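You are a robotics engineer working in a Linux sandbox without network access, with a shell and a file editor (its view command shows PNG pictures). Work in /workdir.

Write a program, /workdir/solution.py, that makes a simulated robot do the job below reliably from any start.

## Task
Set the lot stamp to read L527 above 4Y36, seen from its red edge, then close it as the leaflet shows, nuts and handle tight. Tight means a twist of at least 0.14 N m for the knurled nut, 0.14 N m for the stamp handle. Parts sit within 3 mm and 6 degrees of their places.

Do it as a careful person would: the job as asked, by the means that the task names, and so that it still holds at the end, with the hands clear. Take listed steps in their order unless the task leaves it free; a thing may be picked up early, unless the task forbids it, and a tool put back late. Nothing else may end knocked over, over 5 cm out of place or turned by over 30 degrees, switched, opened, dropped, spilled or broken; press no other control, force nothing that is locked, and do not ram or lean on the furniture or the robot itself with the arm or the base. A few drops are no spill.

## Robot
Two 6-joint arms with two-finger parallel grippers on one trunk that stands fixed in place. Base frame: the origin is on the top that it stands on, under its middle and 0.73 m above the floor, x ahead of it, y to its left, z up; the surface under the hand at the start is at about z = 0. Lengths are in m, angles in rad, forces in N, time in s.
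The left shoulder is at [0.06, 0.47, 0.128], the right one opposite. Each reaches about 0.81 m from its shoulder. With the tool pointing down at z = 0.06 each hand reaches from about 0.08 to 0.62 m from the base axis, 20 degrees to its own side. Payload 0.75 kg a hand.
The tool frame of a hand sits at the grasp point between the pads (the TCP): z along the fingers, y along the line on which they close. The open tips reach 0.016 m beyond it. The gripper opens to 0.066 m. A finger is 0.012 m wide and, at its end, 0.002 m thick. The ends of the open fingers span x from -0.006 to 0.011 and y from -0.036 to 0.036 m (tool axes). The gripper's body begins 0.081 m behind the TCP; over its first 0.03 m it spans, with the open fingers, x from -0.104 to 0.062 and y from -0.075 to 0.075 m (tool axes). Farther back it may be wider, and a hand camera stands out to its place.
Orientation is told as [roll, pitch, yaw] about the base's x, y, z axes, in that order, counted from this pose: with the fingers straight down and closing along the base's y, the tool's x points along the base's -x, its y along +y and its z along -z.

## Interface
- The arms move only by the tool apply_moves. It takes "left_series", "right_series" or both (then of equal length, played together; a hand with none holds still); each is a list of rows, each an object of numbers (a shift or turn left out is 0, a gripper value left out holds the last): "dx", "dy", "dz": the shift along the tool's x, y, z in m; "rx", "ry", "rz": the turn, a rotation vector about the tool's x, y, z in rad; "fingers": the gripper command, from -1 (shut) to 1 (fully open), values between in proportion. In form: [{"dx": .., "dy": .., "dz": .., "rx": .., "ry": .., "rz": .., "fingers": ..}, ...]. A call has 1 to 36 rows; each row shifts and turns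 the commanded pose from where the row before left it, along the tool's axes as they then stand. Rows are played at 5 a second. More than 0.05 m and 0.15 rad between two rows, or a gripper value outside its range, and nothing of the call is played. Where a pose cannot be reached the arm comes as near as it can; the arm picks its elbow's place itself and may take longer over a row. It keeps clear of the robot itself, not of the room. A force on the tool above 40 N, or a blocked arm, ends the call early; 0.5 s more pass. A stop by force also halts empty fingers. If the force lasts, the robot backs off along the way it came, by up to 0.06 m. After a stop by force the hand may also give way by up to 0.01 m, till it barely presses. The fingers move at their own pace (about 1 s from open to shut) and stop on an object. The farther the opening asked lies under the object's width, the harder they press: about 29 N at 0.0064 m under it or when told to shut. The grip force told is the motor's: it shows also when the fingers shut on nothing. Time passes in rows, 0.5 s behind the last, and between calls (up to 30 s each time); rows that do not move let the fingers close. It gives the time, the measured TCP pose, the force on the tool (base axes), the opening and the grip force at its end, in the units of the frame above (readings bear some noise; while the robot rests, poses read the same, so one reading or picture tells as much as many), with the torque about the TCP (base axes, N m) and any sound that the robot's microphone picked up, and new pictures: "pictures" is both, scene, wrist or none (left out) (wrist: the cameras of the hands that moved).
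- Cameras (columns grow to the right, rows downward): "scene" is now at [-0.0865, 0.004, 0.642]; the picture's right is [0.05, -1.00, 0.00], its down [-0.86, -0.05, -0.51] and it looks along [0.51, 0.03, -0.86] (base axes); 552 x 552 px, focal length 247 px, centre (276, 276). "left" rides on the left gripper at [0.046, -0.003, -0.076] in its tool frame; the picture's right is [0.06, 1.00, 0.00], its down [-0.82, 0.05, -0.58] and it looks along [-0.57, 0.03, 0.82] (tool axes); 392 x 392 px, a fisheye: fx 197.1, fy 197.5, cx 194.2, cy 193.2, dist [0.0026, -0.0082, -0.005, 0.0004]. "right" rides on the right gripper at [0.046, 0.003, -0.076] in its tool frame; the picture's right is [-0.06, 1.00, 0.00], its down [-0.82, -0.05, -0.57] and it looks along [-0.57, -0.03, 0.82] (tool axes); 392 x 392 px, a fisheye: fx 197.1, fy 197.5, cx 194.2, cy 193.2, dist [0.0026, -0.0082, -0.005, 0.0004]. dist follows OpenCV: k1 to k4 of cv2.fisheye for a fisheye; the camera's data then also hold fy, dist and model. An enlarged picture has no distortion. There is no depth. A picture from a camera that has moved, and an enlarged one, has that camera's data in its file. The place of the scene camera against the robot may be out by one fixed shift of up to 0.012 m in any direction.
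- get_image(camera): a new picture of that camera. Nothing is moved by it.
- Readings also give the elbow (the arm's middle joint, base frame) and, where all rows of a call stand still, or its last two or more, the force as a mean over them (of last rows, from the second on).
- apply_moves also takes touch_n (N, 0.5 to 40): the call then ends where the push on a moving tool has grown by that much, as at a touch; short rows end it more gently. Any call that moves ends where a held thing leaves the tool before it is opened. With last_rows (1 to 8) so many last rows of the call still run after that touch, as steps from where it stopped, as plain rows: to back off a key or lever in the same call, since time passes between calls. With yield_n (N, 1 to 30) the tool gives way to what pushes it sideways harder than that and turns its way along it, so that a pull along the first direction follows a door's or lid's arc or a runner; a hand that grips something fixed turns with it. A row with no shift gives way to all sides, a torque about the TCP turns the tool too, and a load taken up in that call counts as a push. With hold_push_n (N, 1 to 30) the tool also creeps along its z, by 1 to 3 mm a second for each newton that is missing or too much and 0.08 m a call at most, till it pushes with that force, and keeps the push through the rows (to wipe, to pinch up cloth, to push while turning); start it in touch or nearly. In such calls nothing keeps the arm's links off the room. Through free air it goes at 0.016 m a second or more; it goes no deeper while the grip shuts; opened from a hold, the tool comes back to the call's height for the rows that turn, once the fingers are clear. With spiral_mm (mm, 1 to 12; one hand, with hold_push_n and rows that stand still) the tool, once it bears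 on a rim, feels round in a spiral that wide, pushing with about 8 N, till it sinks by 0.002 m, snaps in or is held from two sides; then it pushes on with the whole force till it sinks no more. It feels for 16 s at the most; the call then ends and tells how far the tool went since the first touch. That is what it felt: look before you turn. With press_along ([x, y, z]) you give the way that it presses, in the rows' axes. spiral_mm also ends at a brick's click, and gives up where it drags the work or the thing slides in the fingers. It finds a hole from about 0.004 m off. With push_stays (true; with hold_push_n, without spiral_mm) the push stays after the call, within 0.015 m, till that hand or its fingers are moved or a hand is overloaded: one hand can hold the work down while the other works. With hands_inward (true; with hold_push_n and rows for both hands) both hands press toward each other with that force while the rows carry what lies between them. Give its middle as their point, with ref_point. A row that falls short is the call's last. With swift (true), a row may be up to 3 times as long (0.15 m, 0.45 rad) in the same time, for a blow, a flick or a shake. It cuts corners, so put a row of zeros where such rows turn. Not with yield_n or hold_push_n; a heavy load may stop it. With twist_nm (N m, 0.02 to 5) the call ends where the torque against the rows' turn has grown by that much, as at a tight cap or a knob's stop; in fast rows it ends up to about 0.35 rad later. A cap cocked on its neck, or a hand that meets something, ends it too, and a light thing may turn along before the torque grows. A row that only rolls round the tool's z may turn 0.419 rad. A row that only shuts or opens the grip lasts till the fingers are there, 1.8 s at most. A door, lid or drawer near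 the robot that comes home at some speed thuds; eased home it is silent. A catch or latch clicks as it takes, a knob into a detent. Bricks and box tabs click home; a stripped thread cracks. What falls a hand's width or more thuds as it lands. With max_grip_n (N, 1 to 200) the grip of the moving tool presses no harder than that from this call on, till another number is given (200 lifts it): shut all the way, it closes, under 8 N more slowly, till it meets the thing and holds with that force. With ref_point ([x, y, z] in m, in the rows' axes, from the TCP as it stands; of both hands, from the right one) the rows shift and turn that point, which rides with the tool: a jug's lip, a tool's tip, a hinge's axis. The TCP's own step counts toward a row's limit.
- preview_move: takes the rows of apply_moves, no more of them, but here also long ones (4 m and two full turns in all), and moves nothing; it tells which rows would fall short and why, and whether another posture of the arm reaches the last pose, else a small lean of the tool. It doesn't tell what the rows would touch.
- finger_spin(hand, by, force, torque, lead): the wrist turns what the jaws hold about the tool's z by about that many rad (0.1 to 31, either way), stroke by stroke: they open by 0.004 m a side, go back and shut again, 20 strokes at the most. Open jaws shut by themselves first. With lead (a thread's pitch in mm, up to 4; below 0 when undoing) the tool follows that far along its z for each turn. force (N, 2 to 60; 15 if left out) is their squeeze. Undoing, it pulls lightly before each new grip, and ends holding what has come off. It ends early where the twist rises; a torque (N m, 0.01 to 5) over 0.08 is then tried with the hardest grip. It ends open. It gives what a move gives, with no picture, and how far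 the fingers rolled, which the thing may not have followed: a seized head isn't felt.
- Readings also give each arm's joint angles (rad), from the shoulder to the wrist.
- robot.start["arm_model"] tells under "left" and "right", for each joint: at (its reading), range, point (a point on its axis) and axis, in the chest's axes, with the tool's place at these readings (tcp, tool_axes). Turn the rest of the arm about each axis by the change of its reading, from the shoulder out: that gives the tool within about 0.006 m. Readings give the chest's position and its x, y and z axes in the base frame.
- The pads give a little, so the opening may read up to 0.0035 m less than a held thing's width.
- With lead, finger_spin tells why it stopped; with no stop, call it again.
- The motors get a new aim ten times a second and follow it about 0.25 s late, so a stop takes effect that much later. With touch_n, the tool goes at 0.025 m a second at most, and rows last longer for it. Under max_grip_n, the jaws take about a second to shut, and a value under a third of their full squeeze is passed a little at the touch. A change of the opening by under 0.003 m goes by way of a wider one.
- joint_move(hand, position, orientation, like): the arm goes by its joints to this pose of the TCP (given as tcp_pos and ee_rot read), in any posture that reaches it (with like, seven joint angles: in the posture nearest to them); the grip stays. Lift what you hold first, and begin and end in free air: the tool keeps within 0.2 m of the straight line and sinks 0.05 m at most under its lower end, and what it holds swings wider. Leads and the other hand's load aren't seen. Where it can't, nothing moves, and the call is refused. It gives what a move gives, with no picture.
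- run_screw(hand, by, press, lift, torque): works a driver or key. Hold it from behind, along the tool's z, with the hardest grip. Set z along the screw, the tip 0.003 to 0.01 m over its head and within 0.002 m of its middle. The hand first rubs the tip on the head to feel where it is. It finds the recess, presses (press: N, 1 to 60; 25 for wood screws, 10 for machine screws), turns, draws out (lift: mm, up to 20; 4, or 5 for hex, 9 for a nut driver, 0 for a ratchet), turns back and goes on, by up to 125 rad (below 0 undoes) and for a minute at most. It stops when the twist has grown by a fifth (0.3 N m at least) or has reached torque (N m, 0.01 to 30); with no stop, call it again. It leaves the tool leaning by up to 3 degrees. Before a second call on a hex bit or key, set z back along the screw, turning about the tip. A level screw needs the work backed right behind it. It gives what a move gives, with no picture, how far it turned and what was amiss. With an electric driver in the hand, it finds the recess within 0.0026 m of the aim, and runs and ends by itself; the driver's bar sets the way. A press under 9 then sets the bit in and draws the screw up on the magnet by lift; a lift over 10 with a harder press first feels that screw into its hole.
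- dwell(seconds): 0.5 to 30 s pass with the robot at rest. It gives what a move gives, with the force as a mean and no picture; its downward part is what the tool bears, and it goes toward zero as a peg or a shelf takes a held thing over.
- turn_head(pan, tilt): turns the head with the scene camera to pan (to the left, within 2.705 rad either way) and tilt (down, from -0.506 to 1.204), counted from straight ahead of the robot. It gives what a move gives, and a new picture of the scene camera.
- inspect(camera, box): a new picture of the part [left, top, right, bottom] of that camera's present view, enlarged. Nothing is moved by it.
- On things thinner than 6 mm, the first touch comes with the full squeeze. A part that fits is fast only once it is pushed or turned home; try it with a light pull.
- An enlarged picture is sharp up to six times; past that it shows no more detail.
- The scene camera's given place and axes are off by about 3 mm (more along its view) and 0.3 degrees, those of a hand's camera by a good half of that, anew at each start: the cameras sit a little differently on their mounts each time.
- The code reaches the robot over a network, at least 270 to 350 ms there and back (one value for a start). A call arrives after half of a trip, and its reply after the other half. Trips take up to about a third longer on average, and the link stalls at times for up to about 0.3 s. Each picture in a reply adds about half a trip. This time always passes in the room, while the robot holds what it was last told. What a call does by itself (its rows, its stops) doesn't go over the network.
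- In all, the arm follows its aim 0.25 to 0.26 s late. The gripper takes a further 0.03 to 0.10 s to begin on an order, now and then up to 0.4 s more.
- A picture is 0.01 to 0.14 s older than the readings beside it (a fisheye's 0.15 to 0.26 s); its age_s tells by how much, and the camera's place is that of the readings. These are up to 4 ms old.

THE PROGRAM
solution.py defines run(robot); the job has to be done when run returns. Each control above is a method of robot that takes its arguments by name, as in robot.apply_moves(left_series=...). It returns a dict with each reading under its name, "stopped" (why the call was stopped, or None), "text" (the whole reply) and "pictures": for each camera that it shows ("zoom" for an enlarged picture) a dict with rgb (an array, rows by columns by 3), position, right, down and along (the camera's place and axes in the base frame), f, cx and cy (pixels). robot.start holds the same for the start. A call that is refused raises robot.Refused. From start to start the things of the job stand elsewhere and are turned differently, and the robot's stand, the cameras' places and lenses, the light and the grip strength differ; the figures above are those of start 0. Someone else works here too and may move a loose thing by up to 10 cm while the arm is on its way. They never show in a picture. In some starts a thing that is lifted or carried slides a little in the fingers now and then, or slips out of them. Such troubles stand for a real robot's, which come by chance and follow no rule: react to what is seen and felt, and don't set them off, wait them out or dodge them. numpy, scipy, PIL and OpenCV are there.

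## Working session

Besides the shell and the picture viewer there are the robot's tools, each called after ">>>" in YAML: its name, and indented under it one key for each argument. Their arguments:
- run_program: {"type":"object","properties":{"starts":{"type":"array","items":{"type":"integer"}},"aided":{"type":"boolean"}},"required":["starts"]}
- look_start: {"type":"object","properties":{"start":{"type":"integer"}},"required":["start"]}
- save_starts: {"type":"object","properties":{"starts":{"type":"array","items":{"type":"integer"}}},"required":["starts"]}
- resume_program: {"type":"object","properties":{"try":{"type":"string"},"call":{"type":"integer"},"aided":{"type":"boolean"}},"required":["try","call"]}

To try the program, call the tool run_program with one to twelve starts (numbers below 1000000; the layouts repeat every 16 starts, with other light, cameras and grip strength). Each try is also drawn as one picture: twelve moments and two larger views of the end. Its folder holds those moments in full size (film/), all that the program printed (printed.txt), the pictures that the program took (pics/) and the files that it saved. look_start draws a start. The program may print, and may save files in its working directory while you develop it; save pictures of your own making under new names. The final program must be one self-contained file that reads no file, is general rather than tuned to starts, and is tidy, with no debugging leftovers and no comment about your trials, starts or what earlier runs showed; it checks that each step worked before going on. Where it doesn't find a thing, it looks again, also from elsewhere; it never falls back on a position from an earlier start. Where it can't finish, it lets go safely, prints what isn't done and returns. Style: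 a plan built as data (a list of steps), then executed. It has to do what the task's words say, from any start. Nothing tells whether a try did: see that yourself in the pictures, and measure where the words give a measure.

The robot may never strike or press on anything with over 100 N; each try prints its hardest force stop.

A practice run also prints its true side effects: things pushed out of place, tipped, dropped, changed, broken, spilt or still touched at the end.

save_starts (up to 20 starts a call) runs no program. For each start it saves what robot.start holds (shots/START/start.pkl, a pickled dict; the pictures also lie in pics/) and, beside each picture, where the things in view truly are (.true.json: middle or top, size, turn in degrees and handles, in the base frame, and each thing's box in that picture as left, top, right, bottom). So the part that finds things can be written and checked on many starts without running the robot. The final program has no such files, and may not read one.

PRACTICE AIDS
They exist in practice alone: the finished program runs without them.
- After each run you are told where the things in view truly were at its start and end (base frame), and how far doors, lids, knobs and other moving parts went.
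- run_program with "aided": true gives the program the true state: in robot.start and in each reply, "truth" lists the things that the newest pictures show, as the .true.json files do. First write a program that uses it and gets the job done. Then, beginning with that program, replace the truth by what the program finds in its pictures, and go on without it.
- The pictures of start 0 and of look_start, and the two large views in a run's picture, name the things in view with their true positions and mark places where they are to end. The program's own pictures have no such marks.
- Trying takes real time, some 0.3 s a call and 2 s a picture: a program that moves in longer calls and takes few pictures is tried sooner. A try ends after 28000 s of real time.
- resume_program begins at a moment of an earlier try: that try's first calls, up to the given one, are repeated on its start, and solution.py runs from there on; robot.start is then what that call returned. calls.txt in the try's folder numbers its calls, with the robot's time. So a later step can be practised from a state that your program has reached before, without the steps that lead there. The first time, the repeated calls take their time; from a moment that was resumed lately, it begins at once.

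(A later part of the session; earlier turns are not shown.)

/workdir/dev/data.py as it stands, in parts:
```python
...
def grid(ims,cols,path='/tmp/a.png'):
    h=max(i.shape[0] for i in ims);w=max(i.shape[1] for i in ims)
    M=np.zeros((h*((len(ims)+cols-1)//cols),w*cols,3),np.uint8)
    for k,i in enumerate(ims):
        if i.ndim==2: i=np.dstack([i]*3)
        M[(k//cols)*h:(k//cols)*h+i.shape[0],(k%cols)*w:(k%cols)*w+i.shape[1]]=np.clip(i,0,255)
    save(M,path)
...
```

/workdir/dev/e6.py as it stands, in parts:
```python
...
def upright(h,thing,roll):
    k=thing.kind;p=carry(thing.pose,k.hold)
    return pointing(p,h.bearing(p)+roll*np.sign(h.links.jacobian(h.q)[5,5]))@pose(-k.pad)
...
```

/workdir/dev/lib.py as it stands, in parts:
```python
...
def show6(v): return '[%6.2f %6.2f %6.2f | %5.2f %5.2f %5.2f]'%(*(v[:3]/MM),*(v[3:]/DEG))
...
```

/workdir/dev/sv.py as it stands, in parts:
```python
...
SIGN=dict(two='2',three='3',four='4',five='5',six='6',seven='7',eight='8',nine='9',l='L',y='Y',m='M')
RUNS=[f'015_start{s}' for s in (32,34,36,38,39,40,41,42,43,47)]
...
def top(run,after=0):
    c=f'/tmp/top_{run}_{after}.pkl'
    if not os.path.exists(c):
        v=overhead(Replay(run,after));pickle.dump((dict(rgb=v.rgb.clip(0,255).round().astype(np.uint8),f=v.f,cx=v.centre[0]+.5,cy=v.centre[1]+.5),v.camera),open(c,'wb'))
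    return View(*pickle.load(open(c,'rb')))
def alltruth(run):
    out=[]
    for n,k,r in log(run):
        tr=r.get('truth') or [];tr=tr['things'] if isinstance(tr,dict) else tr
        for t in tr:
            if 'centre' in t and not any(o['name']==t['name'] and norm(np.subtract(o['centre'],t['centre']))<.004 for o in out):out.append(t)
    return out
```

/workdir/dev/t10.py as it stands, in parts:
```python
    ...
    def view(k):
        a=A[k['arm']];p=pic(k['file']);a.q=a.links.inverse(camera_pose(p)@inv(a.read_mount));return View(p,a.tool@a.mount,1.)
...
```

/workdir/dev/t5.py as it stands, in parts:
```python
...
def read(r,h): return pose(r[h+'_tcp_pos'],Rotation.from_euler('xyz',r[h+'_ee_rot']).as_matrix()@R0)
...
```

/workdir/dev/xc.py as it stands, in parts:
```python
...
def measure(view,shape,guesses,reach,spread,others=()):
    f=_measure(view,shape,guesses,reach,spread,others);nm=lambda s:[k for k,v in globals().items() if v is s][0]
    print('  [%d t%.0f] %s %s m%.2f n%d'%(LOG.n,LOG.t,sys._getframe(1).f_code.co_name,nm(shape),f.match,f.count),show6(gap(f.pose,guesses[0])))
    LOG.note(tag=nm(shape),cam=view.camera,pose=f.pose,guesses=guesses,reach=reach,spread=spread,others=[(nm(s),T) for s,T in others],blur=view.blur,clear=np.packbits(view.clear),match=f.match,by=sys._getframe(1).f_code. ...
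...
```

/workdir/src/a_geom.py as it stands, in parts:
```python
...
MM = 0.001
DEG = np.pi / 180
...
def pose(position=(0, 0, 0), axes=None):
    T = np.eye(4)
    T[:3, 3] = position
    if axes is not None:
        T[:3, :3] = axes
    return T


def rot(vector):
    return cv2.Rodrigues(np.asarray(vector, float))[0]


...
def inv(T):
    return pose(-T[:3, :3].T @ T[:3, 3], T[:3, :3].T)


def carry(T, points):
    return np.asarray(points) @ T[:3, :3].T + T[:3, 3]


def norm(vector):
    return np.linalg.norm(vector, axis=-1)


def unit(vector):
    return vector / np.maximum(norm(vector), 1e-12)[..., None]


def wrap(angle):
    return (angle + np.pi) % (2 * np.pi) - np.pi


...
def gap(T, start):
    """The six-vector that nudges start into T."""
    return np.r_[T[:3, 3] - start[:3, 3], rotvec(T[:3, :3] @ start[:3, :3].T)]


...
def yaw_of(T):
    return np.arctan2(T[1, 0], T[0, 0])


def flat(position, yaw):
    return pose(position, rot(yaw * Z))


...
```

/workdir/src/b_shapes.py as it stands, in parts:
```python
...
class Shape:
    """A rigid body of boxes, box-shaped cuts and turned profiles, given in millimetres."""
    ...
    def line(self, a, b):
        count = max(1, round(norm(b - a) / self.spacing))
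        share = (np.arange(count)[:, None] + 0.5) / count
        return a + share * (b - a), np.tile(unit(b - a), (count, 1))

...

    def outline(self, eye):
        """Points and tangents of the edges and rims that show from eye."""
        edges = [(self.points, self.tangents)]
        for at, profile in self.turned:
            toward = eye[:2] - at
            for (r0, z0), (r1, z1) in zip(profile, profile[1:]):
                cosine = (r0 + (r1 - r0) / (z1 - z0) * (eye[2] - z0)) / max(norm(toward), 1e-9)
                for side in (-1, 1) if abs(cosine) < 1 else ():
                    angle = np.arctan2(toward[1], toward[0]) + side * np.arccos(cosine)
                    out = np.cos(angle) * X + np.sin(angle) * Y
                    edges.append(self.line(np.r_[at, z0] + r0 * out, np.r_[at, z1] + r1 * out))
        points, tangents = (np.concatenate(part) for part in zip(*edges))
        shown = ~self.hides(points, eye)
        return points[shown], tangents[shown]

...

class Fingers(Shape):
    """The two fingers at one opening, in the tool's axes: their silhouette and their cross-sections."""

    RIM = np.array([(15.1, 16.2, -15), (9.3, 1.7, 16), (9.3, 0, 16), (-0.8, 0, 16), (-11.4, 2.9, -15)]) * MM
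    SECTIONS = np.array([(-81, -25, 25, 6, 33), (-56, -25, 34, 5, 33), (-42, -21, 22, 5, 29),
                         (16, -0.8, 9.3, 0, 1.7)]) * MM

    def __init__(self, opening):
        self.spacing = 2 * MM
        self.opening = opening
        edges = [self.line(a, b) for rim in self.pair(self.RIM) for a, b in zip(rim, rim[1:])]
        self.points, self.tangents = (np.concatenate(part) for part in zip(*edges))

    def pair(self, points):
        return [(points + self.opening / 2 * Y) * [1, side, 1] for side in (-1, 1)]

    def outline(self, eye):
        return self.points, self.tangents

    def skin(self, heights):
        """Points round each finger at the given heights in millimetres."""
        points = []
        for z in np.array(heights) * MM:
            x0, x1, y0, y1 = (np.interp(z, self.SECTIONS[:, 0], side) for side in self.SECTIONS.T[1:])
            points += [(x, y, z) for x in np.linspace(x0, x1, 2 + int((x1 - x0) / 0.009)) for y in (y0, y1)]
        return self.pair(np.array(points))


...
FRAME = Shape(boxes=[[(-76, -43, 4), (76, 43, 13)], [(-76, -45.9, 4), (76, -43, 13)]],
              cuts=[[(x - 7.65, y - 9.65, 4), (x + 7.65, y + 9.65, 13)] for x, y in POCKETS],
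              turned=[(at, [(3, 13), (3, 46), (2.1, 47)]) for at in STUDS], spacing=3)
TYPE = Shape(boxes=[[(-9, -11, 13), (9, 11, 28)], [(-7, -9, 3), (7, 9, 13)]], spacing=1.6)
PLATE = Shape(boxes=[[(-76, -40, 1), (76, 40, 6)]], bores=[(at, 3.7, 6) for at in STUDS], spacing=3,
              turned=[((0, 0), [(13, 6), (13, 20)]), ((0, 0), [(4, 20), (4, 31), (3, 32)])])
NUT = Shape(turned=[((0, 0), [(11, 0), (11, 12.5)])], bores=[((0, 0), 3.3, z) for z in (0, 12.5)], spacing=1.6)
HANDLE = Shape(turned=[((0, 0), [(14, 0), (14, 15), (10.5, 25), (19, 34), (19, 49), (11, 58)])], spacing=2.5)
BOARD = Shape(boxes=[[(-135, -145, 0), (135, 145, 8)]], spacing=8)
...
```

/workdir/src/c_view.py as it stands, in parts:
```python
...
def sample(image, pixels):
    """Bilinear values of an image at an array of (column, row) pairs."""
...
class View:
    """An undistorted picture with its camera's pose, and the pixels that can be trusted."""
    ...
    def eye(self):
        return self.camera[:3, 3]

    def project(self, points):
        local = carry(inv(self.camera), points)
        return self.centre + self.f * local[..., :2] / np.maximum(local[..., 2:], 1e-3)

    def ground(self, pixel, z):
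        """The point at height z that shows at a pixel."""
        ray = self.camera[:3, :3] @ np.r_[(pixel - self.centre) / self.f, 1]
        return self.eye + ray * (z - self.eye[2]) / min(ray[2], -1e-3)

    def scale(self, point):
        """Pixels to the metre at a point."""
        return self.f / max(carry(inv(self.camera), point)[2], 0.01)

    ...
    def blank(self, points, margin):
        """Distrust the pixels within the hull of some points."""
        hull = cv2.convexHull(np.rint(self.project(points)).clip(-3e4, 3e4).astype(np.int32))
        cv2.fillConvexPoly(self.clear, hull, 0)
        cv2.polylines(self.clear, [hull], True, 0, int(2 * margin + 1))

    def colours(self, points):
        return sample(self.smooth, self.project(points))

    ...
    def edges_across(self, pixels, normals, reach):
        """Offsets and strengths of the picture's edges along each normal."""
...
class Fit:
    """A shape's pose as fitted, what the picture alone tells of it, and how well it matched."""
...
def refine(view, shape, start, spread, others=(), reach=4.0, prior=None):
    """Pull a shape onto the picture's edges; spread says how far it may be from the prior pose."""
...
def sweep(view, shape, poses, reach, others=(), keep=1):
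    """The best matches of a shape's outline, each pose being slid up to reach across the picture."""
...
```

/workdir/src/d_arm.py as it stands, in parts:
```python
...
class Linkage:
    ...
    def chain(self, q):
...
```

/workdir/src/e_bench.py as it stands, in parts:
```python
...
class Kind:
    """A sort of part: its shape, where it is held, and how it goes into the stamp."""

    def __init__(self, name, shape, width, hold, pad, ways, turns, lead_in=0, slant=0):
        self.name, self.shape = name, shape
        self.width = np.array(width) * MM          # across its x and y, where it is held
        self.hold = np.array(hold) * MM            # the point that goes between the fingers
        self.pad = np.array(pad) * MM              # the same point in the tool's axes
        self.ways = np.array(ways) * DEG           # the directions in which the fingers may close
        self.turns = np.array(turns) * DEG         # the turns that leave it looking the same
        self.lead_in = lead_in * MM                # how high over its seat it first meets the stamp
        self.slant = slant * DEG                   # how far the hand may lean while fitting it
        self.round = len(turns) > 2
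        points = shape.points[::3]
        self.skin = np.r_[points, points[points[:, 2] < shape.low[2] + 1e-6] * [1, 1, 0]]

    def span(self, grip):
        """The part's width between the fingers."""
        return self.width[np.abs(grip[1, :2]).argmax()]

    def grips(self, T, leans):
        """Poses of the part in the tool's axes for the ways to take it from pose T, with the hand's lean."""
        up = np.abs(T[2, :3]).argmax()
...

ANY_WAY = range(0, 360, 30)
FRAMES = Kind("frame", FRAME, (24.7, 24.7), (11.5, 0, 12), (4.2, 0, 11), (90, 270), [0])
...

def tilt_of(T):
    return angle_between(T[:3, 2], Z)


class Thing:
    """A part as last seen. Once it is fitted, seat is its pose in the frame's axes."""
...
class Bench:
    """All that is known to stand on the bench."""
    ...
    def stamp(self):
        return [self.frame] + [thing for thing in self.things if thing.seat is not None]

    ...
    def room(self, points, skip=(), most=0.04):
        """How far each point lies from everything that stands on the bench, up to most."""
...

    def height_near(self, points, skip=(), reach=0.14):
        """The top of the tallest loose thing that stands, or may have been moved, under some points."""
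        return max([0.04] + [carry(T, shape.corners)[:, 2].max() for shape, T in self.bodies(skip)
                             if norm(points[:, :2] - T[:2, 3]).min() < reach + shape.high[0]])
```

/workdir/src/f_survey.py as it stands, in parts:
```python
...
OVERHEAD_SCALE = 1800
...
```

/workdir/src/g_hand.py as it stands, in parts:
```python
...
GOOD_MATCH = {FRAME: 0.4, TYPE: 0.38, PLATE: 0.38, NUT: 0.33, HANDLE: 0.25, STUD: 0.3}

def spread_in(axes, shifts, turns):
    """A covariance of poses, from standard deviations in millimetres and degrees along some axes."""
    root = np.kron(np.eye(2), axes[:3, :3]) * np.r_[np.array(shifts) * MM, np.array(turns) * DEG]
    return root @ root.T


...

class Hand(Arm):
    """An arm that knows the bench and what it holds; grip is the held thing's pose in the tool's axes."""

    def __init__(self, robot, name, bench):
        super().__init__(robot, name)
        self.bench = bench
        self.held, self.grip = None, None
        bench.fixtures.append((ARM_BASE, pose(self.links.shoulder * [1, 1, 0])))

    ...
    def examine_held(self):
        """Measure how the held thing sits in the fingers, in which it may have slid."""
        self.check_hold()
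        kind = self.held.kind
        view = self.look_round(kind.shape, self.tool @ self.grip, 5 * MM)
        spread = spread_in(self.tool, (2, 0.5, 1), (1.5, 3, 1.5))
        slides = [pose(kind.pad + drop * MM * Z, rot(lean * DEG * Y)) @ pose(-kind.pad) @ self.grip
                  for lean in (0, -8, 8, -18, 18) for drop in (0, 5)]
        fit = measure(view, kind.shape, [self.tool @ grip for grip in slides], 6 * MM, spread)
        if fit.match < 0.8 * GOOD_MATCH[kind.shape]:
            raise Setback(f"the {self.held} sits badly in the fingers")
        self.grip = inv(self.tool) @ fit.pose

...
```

View /tmp/a.png

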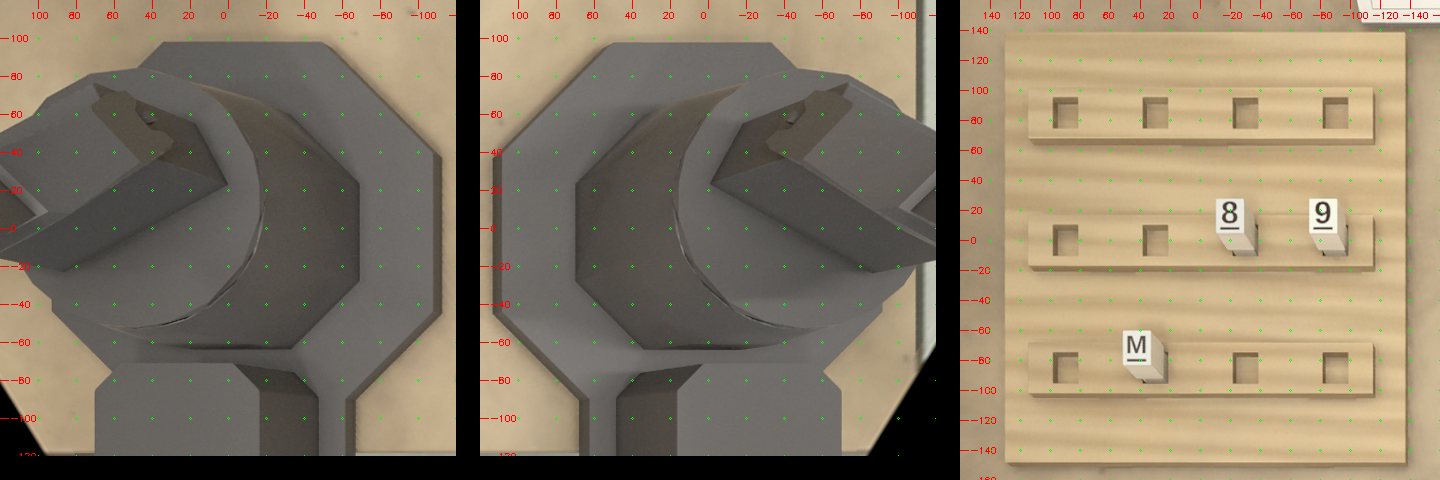

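```bash
cd /workdir/dev; cat > m.py <<'E'
from sv import *
def tpose(t): return flat([*t['centre'][:2],t['foot_top_z'][0]],t['yaw']*DEG)
cams=pickle.load(open('/tmp/cams.pkl','rb'));C={}
g=np.stack(np.meshgrid(np.arange(-44,44)/4+.125,-np.arange(-52,52)/4-.125),-1)*MM;P=np.dstack([g,np.full(g.shape[:2],.028)])
for r in RUNS:
    v=top(r);v.camera=cams[r]
    for t in alltruth(r):
        if 'type' in t['name'] and t['tilt']==0:
            f=measure(v,TYPE,[tpose(t)],.002,spread_in(np.eye(3),(1,1,.1),(.1,.1,.5)))
            if f.match>.4:
                a=sample(v.rgb,v.project(carry(f.pose,P))).mean(-1);i=a[14:-14,14:-14];C.setdefault(SIGN[t['name'].split()[-2]],[]).append((a-np.percentile(i,3))/(np.percentile(i,80)-np.percentile(i,3)))
M={s:np.mean(C[s],0) for s in 'L5274Y3689M'};print({s:len(c) for s,c in C.items()})
A={s:cv2.resize(m[12:-12,12:-12].astype(np.float32),(16,20),interpolation=cv2.INTER_AREA) for s,m in M.items()}
for i in range(20):print(' '.join(''.join('#+.'[int(np.digitize(x,[.33,.67]))] for x in A[s][i]) for s in A))
pickle.dump(A,open('/tmp/gl.pkl','wb'))
grid([cv2.resize(m*230,None,fx=1.5,fy=1.5) for m in M.values()],11)
E
python3 m.py
```

```text
{'2': 10, '3': 9, '4': 10, '5': 10, '6': 10, '7': 8, 'L': 10, 'Y': 9, '9': 9, '8': 10, 'M': 10}
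................ ................ ................ ................ ................ ................ ................ ................ .......+........ .......++....... ................
...##+.......... ...+########.... .....+####+..... ...#########+... ........###+.... ..##+......##+.. .....#####+..... .....+####+..... ....+######..... ....+#####+..... ................
...##+.......... ...+########.... ....########.... ...#########+... .......+###+.... ..+##.....+##+.. ....########.... ....+#######.... ...+###++###.... ...+###+###+.... ..###.....+##+..
...##+.......... ...+##.......... ...+##+..+##+... .........+##+... .......####+.... ...##+....##+... ...###...+##.... ....##+..+##+... ...###...+##.... ...###...###.... ..###+....###+..
...##+.......... ...+##.......... ...+##....##+... .........+#+.... ......##+##+.... ...+##+..+##.... ...+++...+##+... ...+##.......... ...###...+##+... ...##+....##+... ..####....###+..
...##+.......... ...+##.......... ..........##+... ........+##..... .....+#+.##+.... ....##+..##+.... .........+##.... ...+##.......... ...+##...+##.... ...##+....##+... ..##+#...+#+#+..
...##+.......... ...+#######+.... .........+##.... ........##+..... .....##..##+.... ....+##+###..... ........+##+.... ...##+.+##+..... ....###++##+.... ...##+...+##+... ..##+#+..##+#+..
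...##+.......... ...+########.... ........+##+.... .......+##...... ....##+..##+.... .....+####+..... ......+###+..... ...#########.... .....#####+..... ...###+..###+... ..##.#+..#++#+..
...##+.......... ...+++...+##+... .......+##+..... .......##+...... ...+#+...##+.... ......###+...... ......+####+.... ...###+..+##+... ...+##+.+###.... ....########+... ..##.##.+#.+#+..
...##+.......... ..........###... ......###+...... ......+##....... ...##....##+.... ......+##+...... .........+##+... ...###....###... ...##+....##+... .....+##+.##+... ..##.+#+##.+#+..
...##+.......... ..........###... .....###+....... ......##+....... ..+##########+.. ......+##....... ..........##+... ...###....###... ...##+....##+... ..........##+... ..##..###+.+#+..
...##+.......... ...+++....###... ....###+........ .....+##+....... ..+##########+.. ......+##....... ...##+....##+... ...+##....###... ...##+....##+... ....++...+##.... ..##..###..+#+..
...###.......... ...###+..+##+... ...+##+......... .....+##........ ........+##+.... ......+##....... ...###...+##+... ....##+..+##+... ...###...+##+... ...+##..+##+.... ..##..+##..+#+..
...##########+.. ...+########.... ...#########+... .....###........ .........##+.... ......+##....... ...+########.... ....+#######.... ...+#######+.... ....#######..... ..++...+....+...
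...##########+.. ....+#####+..... ...##########... .....###........ .........##+.... ......+##....... ....+#####+..... .....+####+..... .....+####+..... .....+###+...... ................
................ ................ ................ ................ ................ .......++....... ................ ................ ................ ................ ................
................ ................ ................ ................ ................ ................ ................ ................ ................ ................ ................
..++++++++++++.. ..++++++++++++.. ..++++++++++++.. ..++++++++++++.. ..++++++++++++.. ..++++++++++++.. ..++++++++++++.. ..++++++++++++.. .+###########+.. .+############.. .+###########+..
..############.. ..############.. ..############+. ..############.. ..############.. ..############.. .+############.. ..############.. .+############.. .+############.. .+############..
................ ................ ................ ................ ................ ...+....++.+.... ................ ................ ................ ................ ................
```

View /tmp/a.png

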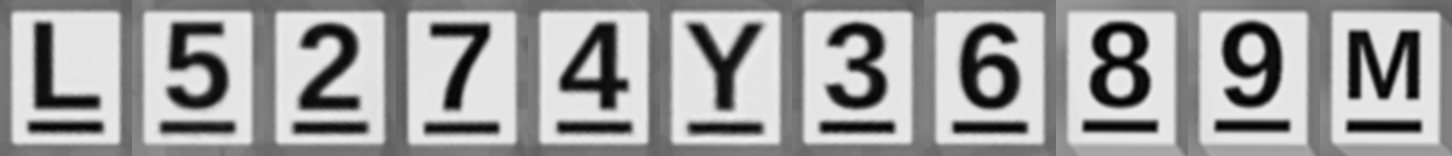

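```bash
cd /workdir; python3 - <<'E'
import pickle,numpy as np,re
A=pickle.load(open('/tmp/gl.pkl','rb'))
def block(signs): return '\n'.join('    '+' '.join(''.join('#+.'[int(np.digitize(x,[.33,.67]))] for x in A[s][i,2:14]) for s in signs) for i in range(1,15))
open('src/e_signs.py','w').write('''

# ---------------------------------------------------------------- telling the parts in a picture

SIGN_ART = {"L5274Y": """
%s
""", "3689M": """
%s
"""}
''' % (block('L5274Y'),block('3689M')) + '''

def sign_template(rows):
    """An underlined sign as printed on a type's back, at two pixels to the millimetre."""
    ink = np.pad([[".+#".index(mark) for mark in row] for row in rows + [mark * 12 for mark in "..+#"]], [(1,), (2,)])
    return -cv2.GaussianBlur(cv2.resize(ink.astype(np.float32), None, fx=2, fy=2), (0, 0), 0.7)


SIGNS = {sign: sign_template(art.split()[i::len(signs)]) for signs, art in SIGN_ART.items()
         for i, sign in enumerate(signs)}
LEGIBLE = 0.75


def read_sign(view, T):
    """How well the back of a type matches a sign, that sign, and the pose in which it reads upright."""
    if unit(view.eye - T[:3, 3]) @ T[:3, 2] < 0.35:
        return 0, None, T
    back = np.dstack(np.broadcast_arrays(np.arange(-9.75, 10, 0.5), np.arange(11.75, -12, -0.5)[:, None], 28)) * MM
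    readings = []
    for turn in np.arange(4) * 90 * DEG:
        turned = T @ flat([0, 0, 0], turn)
        face = cv2.GaussianBlur(view.colours(carry(turned, back)).mean(-1), (0, 0), 0.7)
        face /= cv2.blur(cv2.morphologyEx(face, cv2.MORPH_CLOSE, np.ones((11, 11))), (5, 5)) + 1
        for sign, template in SIGNS.items():
            _, score, _, (column, row) = cv2.minMaxLoc(cv2.matchTemplate(face, template, cv2.TM_CCOEFF_NORMED))
            readings.append((score, sign, turned @ pose(np.array([column - 4, 4 - row, 0]) * 0.5 * MM)))
    return max(readings, key=lambda reading: reading[0])


def spread_in(axes, shifts, turns):
    """A covariance of poses, from standard deviations in millimetres and degrees along some axes."""
    root = np.kron(np.eye(2), axes[:3, :3]) * np.r_[np.array(shifts) * MM, np.array(turns) * DEG]
    return root @ root.T


def at_rest(height=1.0, lean=0.3):
    return spread_in(np.eye(3), (4, 4, height), (lean, lean, 5))


def measure(view, shape, guesses, reach, spread, others=(), keep=2):
    """The best fit of a shape near any of the guessed poses."""
    wide = max(4, 1.2 * MM * view.scale(carry(guesses[0], shape.middle)))
    fits = [refine(view, shape, T, spread, others, wide) for _, T in sweep(view, shape, guesses, reach, others, keep)]
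    fit = max(fits, key=lambda fit: fit.match, default=Fit(guesses[0]))
    return refine(view, shape, fit.pose, spread, others) if fit.match else fit


def recognise(view, kind, pixel, floor, reach, spread, others=()):
    """The part of some kind whose top shows near a pixel, in whichever way it rests, and how sure that is."""
    found = []
    for rest, yaws in kind.rests:
        top = carry(rest, kind.shape.middle) * [1, 1, 0] + carry(rest, kind.shape.corners)[:, 2].max() * kind.bulk * Z
        there = view.ground(pixel, floor + top[2])
        guesses = [flat(there, yaw) @ pose(-top) @ rest for yaw in yaws]
        fit = measure(view, kind.shape, guesses, reach, spread, others, keep=3)
        if kind is TYPES:
            score, sign, T = read_sign(view, fit.pose)
            if score > LEGIBLE:
                return Thing(kind, refine(view, TYPE, T, spread, others).pose, sign), score
        found.append((Thing(kind, fit.pose), fit.match))
    return max(found, key=lambda entry: entry[1])
''')
s=open('src/g_hand.py').read()
s=s[:s.index('def spread_in')]+s[s.index('class Hand'):]
open('src/g_hand.py','w').write(s)

s=open('src/b_shapes.py').read()
s=s.replace('''class Fingers(Shape):''','''class Lines(Shape):
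    """Edges that always show, given as chains of corners."""

    def __init__(self, chains, spacing):
        self.spacing = spacing * MM
        edges = [self.line(a, b) for chain in chains for a, b in zip(chain, chain[1:])]
        self.points, self.tangents = (np.concatenate(part) for part in zip(*edges))
        self.middle = self.points.mean(0)

    def outline(self, eye):
        return self.points, self.tangents


class Fingers(Lines):''')
s=s.replace('''        self.spacing = 2 * MM
        self.opening = opening
        edges = [self.line(a, b) for rim in self.pair(self.RIM) for a, b in zip(rim, rim[1:])]
        self.points, self.tangents = (np.concatenate(part) for part in zip(*edges))
''','''        self.opening = opening
        super().__init__(self.pair(self.RIM), spacing=2)
''')
s=s.replace('''    def outline(self, eye):
        return self.points, self.tangents

    def skin''','''    def skin''')
a=s.index('BOARD = ');b=s.index('PALM =')
s=s[:a]+'''BOARD = Shape(boxes=[[(-145, -135, 0), (145, 135, 8)]], spacing=8)
RAILS = Shape(boxes=[[(x - 16.5, -115, 8), (x + 16.5, 115, 14)] for x in (-85, 0, 85)], spacing=8)
LEAFLET = Shape(boxes=[[(0, -210, 0), (110, 210, 297)]], spacing=50)
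LEAFLET_LEAN = pose(axes=rot(27 * DEG * Y))
LEAFLET_FOOT = Lines([carry(LEAFLET_LEAN, [(0, -0.21, 0.08), (0, -0.21, 0), (0, 0.21, 0), (0, 0.21, 0.08)])], spacing=8)
WALL = Shape(boxes=[[(0, -900, 0), (100, 900, 900)], [(-150, -900, 420), (0, 900, 900)]], spacing=500)
MAST = Shape(boxes=[[(-75, -30, 0), (30, 30, 600)]], turned=[((0, 0), [(56, 0), (56, 50)])], spacing=20)
ARM_BASE = Shape(turned=[((0, 0), [(110, 0), (110, 8)]), ((0, 0), [(68, 8), (68, 165)])], spacing=20)
ARM_FOOT = np.array([(101.6, 20, 6), (101.6, -42, 6), (101.6, -42, 0), (42, -101.6, 0), (-42, -101.6, 0),
                     (-75, -68.6, 0)]) * MM
'''+s[b:]
open('src/b_shapes.py','w').write(s)

s=open('src/e_bench.py').read()
s=s.replace("def __init__(self, name, shape, width, hold, pad, ways, turns, lead_in=0, slant=0):","def __init__(self, name, shape, rests, bulk, width=(), hold=(), ways=(), turns=(0,), lead_in=0, slant=0):")
s=s.replace("        self.pad = np.array(pad) * MM              # the same point in the tool's axes\n","")
s=s.replace("        self.name, self.shape = name, shape\n","        self.name, self.shape = name, shape\n        self.bulk = bulk                           # the share of its height at which most of it shows\n")
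s=s.replace('''* [1, 1, 0]]

    def span''','''* [1, 1, 0]]
        self.rests = [(self.laid(rot(np.array(tilt) * DEG)), np.array(yaws) * DEG) for tilt, yaws in rests]

    def laid(self, axes):
        """The pose with these axes in which the part touches the ground."""
        return pose(-(self.skin @ axes[2]).min() * Z, axes)

    def span''').replace("self.pad","PAD")
a=s.index('ANY_WAY =');b=s.index('def tilt_of')
s=s[:a]+'''PAD = np.array([3.8, 0, 11]) * MM
UPRIGHT, ANY_WAY = (0, 0, 0), range(0, 360, 30)
FRAMES = Kind("frame", FRAME, [(UPRIGHT, range(0, 180, 3))], bulk=0.3)
TYPES = Kind("type", TYPE, [(UPRIGHT, range(0, 180, 10)), ((90, 0, 0), range(0, 360, 10)),
                            ((0, 90, 0), range(0, 360, 10)), ((180, 0, 0), range(0, 180, 10))],
             bulk=1, width=(18, 22), hold=(0, 0, 21.5), ways=(0, 90, 180, 270), lead_in=13, slant=16)
PLATES = Kind("back plate", PLATE, [(UPRIGHT, range(0, 180, 3))],
              bulk=0.2, width=(26, 26), hold=(0, 0, 14), ways=ANY_WAY, turns=(0, 180), lead_in=19, slant=16)
NUTS = Kind("nut", NUT, [(UPRIGHT, [0]), ((0, 90, 0), range(0, 180, 12))],
            bulk=0.5, width=(22, 22), hold=(0, 0, 7.5), ways=ANY_WAY, turns=ANY_WAY, lead_in=13, slant=5)
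HANDLES = Kind("handle", HANDLE, [(UPRIGHT, [0]), ((0, 82, 0), range(0, 360, 10))],
               bulk=0.55, width=(38, 38), hold=(0, 0, 41), ways=ANY_WAY, turns=ANY_WAY, lead_in=12, slant=5)


'''+s[b:]
s=s.replace('''    def height_near''','''    def floor_at(self, point, skip=()):
        """The height of whatever a thing at this place would rest on."""
        column = np.c_[np.tile(point[:2], (41, 1)), np.arange(41) * MM]
        return column[self.room(column, skip) < 0.5 * MM, 2].max(initial=0)

    def height_near''')
open('src/e_bench.py','w').write(s)
s=open('src/g_hand.py').read().replace('kind.pad','PAD');open('src/g_hand.py','w').write(s)
E
cat >> src/f_survey.py <<'E'


class Survey:
    """One look over the bench. Warmth is a colour scale: 0 on the bench top, -1 on grey, over 0 on wood and brass."""

    def __init__(self, view, shoulders):
        self.view = view
        logs = np.log(cv2.GaussianBlur(view.rgb, (0, 0), 1.3) + 4)
        height, width = view.clear.shape
        middle = np.s_[height // 4::8, width // 6:-width // 6:8]
        red, green, blue = np.moveaxis(logs, -1, 0)
        warmth, redness = (tint - np.median(tint[middle]) for tint in (red - blue, red - green))
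        grey = -np.percentile(warmth[middle], 5)
        self.warmth, self.redness = warmth / grey, redness / grey
        self.tint = View(dict(rgb=np.dstack([100 * np.exp(self.warmth.clip(-1, 0.6)) - 30] * 3), f=view.f,
                              cx=view.centre[0] + 0.5, cy=view.centre[1] + 0.5), view.camera, blur=1.5)
        self.place_camera(shoulders)
        self.top = self.bench_top()
        view.clear &= self.top
        view.blank(MAST.points[MAST.points[:, 2] < 0.2], 4)
        for shoulder in shoulders:
            for part in (ARM_BASE.points[:, 2] < 0.01, norm(ARM_BASE.points[:, :2]) < 0.1):
                view.blank(ARM_BASE.points[part] * [0.97, 0.97, 1] + shoulder * [1, 1, 0], 2)

    def place_camera(self, shoulders):
        """Mend the camera's given place by the arms' foot plates, which stand where the shoulders are."""
        feet = Lines([ARM_FOOT * [1, np.sign(y), 1] + [x, y, 0] for x, y, _ in shoulders], spacing=4)
        spread = spread_in(np.eye(3), (10, 10, 8), (0.05, 0.05, 0.4))
        fit = measure(self.tint, feet, [pose(z * MM * Z) for z in (0, -5, 5, -10, 10)], 0.025, spread)
        if fit.match > 0.5:
            self.view.camera = self.tint.camera = inv(fit.pose) @ self.view.camera

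    def bench_top(self):
        _, labels, stats, _ = cv2.connectedComponentsWithStats(np.uint8(self.share(abs(self.warmth) < 0.4, 25) > 0.97))
        top = np.zeros(labels.shape, np.uint8)
        largest = np.uint8(labels == 1 + stats[1:, cv2.CC_STAT_AREA].argmax())
        cv2.fillConvexPoly(top, cv2.convexHull(cv2.findNonZero(largest)), 1)
        return np.uint8(self.share(top, 18) > 0.01)

    @staticmethod
    def share(mask, size):
        """The share of a mask within squares of some millimetres."""
        return cv2.blur(np.float32(mask), (int(size * MM * OVERHEAD_SCALE) | 1,) * 2)

    def patches(self, mask, size, least, apart):
        """The pixels round which a mask is densest, the best first."""
        density = self.share(self.share(mask & (self.view.clear > 0), size), size / 3)
        for _ in range(30):
            _, best, _, pixel = cv2.minMaxLoc(density)
            if best < least:
                break
            yield np.array(pixel, float)
            cv2.circle(density, pixel, int(apart * MM * OVERHEAD_SCALE), 0, -1)

    def silhouette(self, shape, T, margin=0):
        mask = np.zeros(self.top.shape, np.uint8)
        hull = cv2.convexHull(np.rint(self.view.project(carry(T, shape.points))).astype(np.int32))
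        cv2.fillConvexPoly(mask, hull, 1)
        cv2.polylines(mask, [hull], True, 1, 2 * margin + 1)
        return mask > 0

    def outlined(self, shape, point, reach):
        """Fit a flat outline that stands about square to the robot."""
        guesses = [flat(point * [1, 1, 0], yaw * DEG) for yaw in sorted(np.arange(-15, 16, 1.5), key=abs)]
        return measure(self.tint, shape, guesses, reach, at_rest(0.1, 0.02), keep=3)

    def fixtures(self):
        """The wall behind the bench and the leaflet, whose drawings are left out of the picture from here on."""
        far_edge = self.view.ground(np.array([self.top.shape[1] / 2, self.top.any(1).argmax()]), 0)
        found = [(WALL, pose(far_edge))]
        for pixel in itertools.islice(self.patches(self.warmth < -0.5, 180, 0.7, 200), 1):
            fit = self.outlined(LEAFLET_FOOT, self.view.ground(pixel, 0) - 0.1 * X, 0.22)
            fit = self.outlined(LEAFLET_FOOT, fit.pose[:3, 3], 0.02)
            if fit.match > 0.4:
                found.append((LEAFLET, fit.pose @ LEAFLET_LEAN))
                self.view.blank(carry(fit.pose @ LEAFLET_LEAN, LEAFLET.corners[:4]), 2)
        return found

    def boards(self):
        found = []
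        for pixel in itertools.islice(self.patches(self.warmth > 0.12, 270, 0.35, 260), 2):
            fit = self.outlined(BOARD, self.view.ground(pixel, 0), 0.06)
            if fit.match > 0.3:
                found.append((BOARD, fit.pose))
                if measure(self.view, RAILS, [fit.pose], 0.003, at_rest(0.1, 0.02)).match > 0.3:
                    found.append((RAILS, fit.pose))
        return found

    def find(self, kind, pixel, reach, bench):
        """Recognise a part at the height of what lies under it."""
        loose = [thing for thing in bench.things if thing.kind in (TYPES, NUTS, HANDLES) and thing.seat is None]
        floor = bench.floor_at(self.view.ground(pixel, 0.004 + kind.bulk * kind.shape.high[2]), loose)
        spread = at_rest(4, 4) if kind is PLATES else at_rest(0.5)
        return recognise(self.view, kind, pixel, floor * (kind is not FRAMES), reach, spread)

    def red_edge(self, T):
        strip = np.c_[np.linspace(-70, 70, 30), np.full(30, -44.5), np.full(30, 13)] * MM
        return np.mean(sample(self.redness, self.view.project(carry(T, strip))) > 0.3)

    def greys(self):
        return itertools.islice(self.patches(self.warmth < -0.6, 75, 0.5, 85), 4)

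    def frame(self, bench):
        fits = []
        for pixel in self.greys():
            T = self.find(FRAMES, pixel, 0.05, bench)[0].pose
            for turned in (T, T @ flat([0, -2.9 * MM, 0], np.pi)):
                fitted = [(thing.shape, turned @ thing.seat) for thing in bench.stamp[1:]]
                fit = measure(self.view, FRAME, [turned], 0.005, at_rest(0.5), fitted)
                if fit.match > 0.35 and self.red_edge(fit.pose) > 0.25:
                    fits.append(fit)
        return max(fits, key=lambda fit: fit.match).pose if fits else None

    def parts(self, kind, bench):
        """The parts of one kind apart from the things already on the bench, the surest first."""
        free = np.ones(self.top.shape, bool)
        for thing in bench.things:
            covered = self.silhouette(thing.shape, thing.pose, 3)
            if thing.kind in (FRAMES, PLATES) and kind is not PLATES:
                own = self.warmth[covered]
                covered[covered] = own < np.percentile(own, 25) + 0.25
            free &= ~covered
        if kind is PLATES:
            pixels, reach = self.patches(free & (self.warmth < -0.6), 70, 0.5, 85), 0.05
        elif kind is HANDLES:
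            pixels, reach = self.patches(free & (self.redness > 0.25) & (self.redness > 0.3 * self.warmth), 30, 0.6, 60), 0.025
        elif kind is NUTS:
            pixels, reach = self.patches(free & (self.warmth > 0.65) & (self.redness < 0.5 * self.warmth), 18, 0.3, 18), 0.012
        else:
            pixels, reach = self.patches(free & (self.warmth < -0.3), 17, 0.55, 19), 0.012
        found = sorted((self.find(kind, pixel, reach, bench) for pixel in pixels), key=lambda entry: -entry[1])
        parts = []
        for thing, sureness in found:
            if sureness > GOOD_MATCH[kind.shape] and all(norm(thing.middle - other.middle) > 0.02 for other in parts):
                thing.sure = sureness
                parts.append(thing)
        return parts
E
cat > dev/s1.py <<'E'
from sv import *
import sys
SH=[np.array([.06,.47,.128]),np.array([.06,-.47,.128])]
def do(r,after=0,B=None):
    t0=time.time();v=top(r,after);c0=v.camera;S=Survey(v,SH);B=Bench();B.fixtures+=S.fixtures();B.boards=S.boards();t1=time.time()
    F=S.frame(B)
    if F is not None:B.frame=Thing(FRAMES,F);B.frame.sure=1;B.things.append(B.frame)
    for k in (PLATES,HANDLES,NUTS,TYPES):B.things+=S.parts(k,B)
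    print(r,'t %.1f %.1f'%(t1-t0,time.time()-t1),show6(gap(v.camera,c0)),len(B.boards),[T[:2,3].round(3).tolist() for _,T in B.fixtures[1:]])
    return S,B
def compare(r,S,B):
    out=[];used=[]
    for t in alltruth(r):
        k=[k for k in (FRAMES,PLATES,HANDLES,NUTS,TYPES) if k.name in t['name']]
        if 'board' in t['name']:
            d=min([norm(T[:2,3]-t['centre'][:2]) for _,T in B.boards]+[9])
            if d>.004:out.append('board %.0f'%(d/MM))
        if not k:continue
        c=[x for x in B.things if x.kind is k[0]];x=min(c,key=lambda x:norm(x.middle-t['centre']),default=None)
        if x is None or norm(x.middle-t['centre'])>.025:out.append('MISSING '+t['name']);continue
        used.append(x);d=(x.middle-t['centre'])/MM;bad=norm(d[:2])>4 or abs(tilt_of(x.pose)/DEG-t['tilt'])>4;dy=wrap(yaw_of(x.pose)-t['yaw']*DEG)/DEG
        if k[0] is TYPES and t['tilt']==0:bad|=x.sign!=SIGN[t['name'].split()[-2]] or abs(dy)>5 or x.sure<.85
        elif k[0] is FRAMES:bad|=abs(dy)>2
        else:bad|=x.sure<.5
        if bad:out.append('%s>%s %s tilt %.0f/%d s%.2f'%(t['name'][:9],x.sign,d.round(),tilt_of(x.pose)/DEG,t['tilt'],x.sure))
    print('   ','; '.join(out+['EXTRA %s %s %.2f'%(x,x.middle,x.sure) for x in B.things if x not in used]))
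if __name__=='__main__':
    for r in [RUNS[int(a)] if a.isdigit() else a for a in sys.argv[1:]] or RUNS:compare(r,*do(r))
E
cd dev; python3 s1.py
```

```text
015_start32 t 1.3 7.3 [ -2.16   5.33  -0.56 | -0.00  0.01 -0.10] 3 [[0.689, 0.004], [0.487, -0.039]]
    stamp han>None [-1. -0. -0.] tilt 0/0 s0.42; nine type>9 [-5. -2.  7.] tilt 0/0 s0.98; eight typ>8 [-5. -3.  7.] tilt 0/0 s0.97; letter m >M [-4. -4.  7.] tilt 0/0 s0.97
015_start34 t 1.2 5.6 [  0.04   4.88  -0.62 |  0.01  0.01  0.12] 3 [[0.745, 0.006], [0.54, 0.008]]
    stamp han>None [-1.  1. -0.] tilt 0/0 s0.32; nine type>9 [-4. -3.  7.] tilt 0/0 s0.98; eight typ>8 [-4. -3.  7.] tilt 0/0 s0.98; letter m >M [-3. -4.  7.] tilt 0/0 s0.97
015_start36 t 1.0 7.6 [  3.42  -5.78  -5.40 |  0.02 -0.01 -0.22] 3 [[0.744, -0.009], [0.537, 0.009]]
    three typ>3 [-2. -4.  1.] tilt 0/0 s0.96; four type>4 [-3. -3.  1.] tilt 0/0 s0.98; five type>5 [-3. -2.  2.] tilt 0/0 s0.98; letter y >Y [-3. -3.  1.] tilt 0/0 s0.97; stamp han>None [-0.  1. -0.] tilt 0/0 s0.40; nine type>9 [-7. -5.  7.] tilt 0/0 s0.98; eight typ>8 [-7. -5.  7.] tilt 0/0 s0.98; letter m >M [-6. -7.  7.] tilt 0/0 s0.97
015_start38 t 0.6 2.6 [ -3.98  -9.87  -3.04 |  0.01 -0.01  0.40] 2 [[0.479, -0.006]]
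    MISSING two type; three typ>3 [-7. -2.  1.] tilt 0/0 s0.98; MISSING four type; five type>5 [-5. -1.  1.] tilt 0/0 s0.97; six type>6 [-2. -3.  1.] tilt 0/0 s0.98; seven typ>7 [-7. -2.  1.] tilt 0/0 s0.98; MISSING letter l type; MISSING letter y type; MISSING stamp back plate; MISSING knurled nut; nine type>9 [-9. -6.  7.] tilt 0/0 s0.97; MISSING eight type; board 636; MISSING letter m type; board 8; EXTRA type 7 [0.42 0.07 0.01] 0.81
015_start39 t 0.7 14.8 [  5.97   4.55  -7.05 | -0.04  0.00  0.13] 3 [[0.686, 0.006]]
    MISSING stamp frame; MISSING two type; MISSING three type; MISSING four type; MISSING five type; MISSING six type; MISSING seven type; MISSING letter l type; MISSING letter y type; knurled n>None [-3.  0. -1.] tilt 0/0 s0.43; stamp han>None [-3.  4. -0.] tilt 0/0 s0.39; MISSING nine type; board 6; MISSING eight type; MISSING letter m type; board 5; EXTRA back plate [0.52 0.14 0.02] 0.60
015_start40 t 0.5 5.0 [ -7.42  -7.17  -3.94 |  0.04 -0.01  0.14] 1 [[0.433, -0.006]]
    MISSING three type; four type>4 [-2. -4.  1.] tilt 0/0 s0.98; MISSING five type; letter l >L [-4. -2.  1.] tilt 0/0 s0.98; MISSING letter y type; MISSING stamp back plate; MISSING knurled nut; MISSING stamp handle; MISSING letter m type; board 628; MISSING eight type; EXTRA type [-0.09  0.02  0.01] 0.83
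015_start41 t 0.7 16.1 [  4.83  -3.83  -3.38 |  0.00 -0.01  0.18] 3 [[0.681, -0.002]]
    MISSING stamp frame; MISSING two type; MISSING three type; MISSING four type; five type>5 [-6. -1.  1.] tilt 0/0 s0.98; six type>6 [-6. -2.  1.] tilt 0/0 s0.98; seven typ>None [-6. -4. -0.] tilt 90/90 s0.55; MISSING letter l type; MISSING letter y type; knurled n>None [-4.  2. -1.] tilt 0/0 s0.56; knurled n>None [-5.  0. -1.] tilt 0/0 s0.54; stamp han>None [-4.  1. -0.] tilt 0/0 s0.53; board 6; MISSING nine type; MISSING letter m type; board 8; MISSING eight type; EXTRA back plate [0.52 0.16 0.02] 0.74; EXTRA back plate [ 0.56 -0.    0.02] 0.43; EXTRA back plate [ 0.6  -0.09  0.01] 0.39; EXTRA back plate [0.52 0.09 0.01] 0.38; EXTRA nut [ 0.55 -0.05  0.02] 0.46; EXTRA nut [ 0.57 -0.14  0.01] 0.35; EXTRA type [ 0.5  -0.05  0.01] 0.46; EXTRA type [0.14 0.08 0.02] 0.44; EXTRA type [0.19 0.05 0.02] 0.39
015_start42 t 1.0 6.7 [ 13.42  -0.92  -5.61 | -0.00  0.01 -0.02] 3 [[0.74, -0.002], [0.538, 0.01]]
    five type>None [ 0. -1. -5.] tilt 90/0 s0.42; nine type>9 [-6. -3.  7.] tilt 0/0 s0.97; eight typ>8 [-6. -4.  7.] tilt 0/0 s0.97; letter m >M [-5. -5.  7.] tilt 0/0 s0.97
015_start43 t 0.9 6.3 [ 11.46  -5.66  -5.79 |  0.00  0.01 -0.23] 2 [[0.739, -0.009], [0.536, 0.06]]
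    stamp han>None [-3.  0. -0.] tilt 0/0 s0.43
015_start47 t 0.8 4.8 [ -5.01  15.56  -8.83 | -0.01 -0.00 -0.19] 2 [[0.432, 0.014]]
    four type>4 [-7.  2.  1.] tilt 0/0 s0.98; five type>5 [-5.  1.  1.] tilt 0/0 s0.97; six type>6 [-5.  0.  1.] tilt 0/0 s0.98; seven typ>7 [-5. -1.  1.] tilt 0/0 s0.98; MISSING letter l type; letter y >Y [-4.  0.  1.] tilt 0/0 s0.98; MISSING stamp back plate; knurled n>None [-6.  1. -1.] tilt 0/0 s0.54; knurled n>None [-5.  2. -1.] tilt 0/0 s0.51; stamp han>None [-4.  4. -0.] tilt 0/0 s0.45; board 6; board 9; MISSING eight type; letter m >M [-5. -3.  1.] tilt 0/0 s0.97; EXTRA type 9 [0.28 0.18 0.02] 0.98
```

```bash
cd /workdir/dev; cat > m.py <<'E'
from s1 import *
cams=pickle.load(open('/tmp/cams.pkl','rb'));ims=[]
for r in RUNS:
    v=top(r);S=Survey(v,SH);S.tint.camera=cams[r];o=[]
    for i in (0,2,3,4):
        for x,y,_ in SH:
            Ln=Lines([ARM_FOOT[i:i+2]*[1,np.sign(y),1]+[x,y,0]],4);p,px,n=S.tint.outline(Ln,np.eye(4));off,st=S.tint.edges_across(px,n,12);o.append(np.sign(y)*np.median(off[np.arange(len(p)),st.argmax(1)])/1.8)
    print(r,np.array(o),np.array(o).reshape(4,2).mean(1),[S.view.ground(p,0) for p in S.patches(S.warmth<-.5,180,.7,200)])
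    if r[-2:] in('38','39'):ims+=[cv2.resize(a,None,fx=.25,fy=.25,interpolation=cv2.INTER_AREA) for a in (128+120*S.warmth,S.view.clear*255.)]
grid(ims,2)
E
python3 m.py
```

```text
015_start32 [-2.25 -1.97  0.74  0.82  1.12  4.58  1.13  4.  ] [-2.11  0.78  2.85  2.57] [array([ 0.59, -0.11,  0.  ]), array([0.59, 0.09, 0.  ])]
015_start34 [-2.01 -1.64  0.93  0.48  1.04  4.1   0.95  3.63] [-1.83  0.71  2.57  2.29] [array([0.64, 0.08, 0.  ]), array([ 0.64, -0.12,  0.  ])]
015_start36 [-2.33 -1.86  0.89  0.24  0.87  3.72  0.74  3.47] [-2.09  0.57  2.29  2.11] [array([0.64, 0.08, 0.  ]), array([ 0.64, -0.12,  0.  ])]
015_start38 [-2.3  -1.47  1.05  1.08  1.32  4.43  0.89  3.72] [-1.88  1.07  2.87  2.3 ] []
015_start39 [-1.99 -0.92  1.27  1.79  1.88  4.93  1.12  3.46] [-1.46  1.53  3.4   2.29] []
015_start40 [-2.12 -1.6   1.09  0.96  1.36  4.35  1.25  3.79] [-1.86  1.03  2.85  2.52] []
015_start41 [-2.25 -1.34  0.97  0.85  0.82  4.13  0.93  3.39] [-1.8   0.91  2.47  2.16] []
015_start42 [-2.12 -1.99  1.2   0.83  1.34  4.81  0.97  4.16] [-2.06  1.01  3.07  2.57] [array([0.64, 0.08, 0.  ]), array([ 0.64, -0.12,  0.  ])]
015_start43 [-2.07 -1.5   1.11  0.69  1.07  4.01  1.03  3.38] [-1.78  0.9   2.54  2.21] [array([0.64, 0.13, 0.  ]), array([ 0.64, -0.06,  0.  ])]
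015_start47 [-2.13 -0.97  0.67  2.06  0.91  5.41  0.75  4.21] [-1.55  1.36  3.16  2.48] []
```

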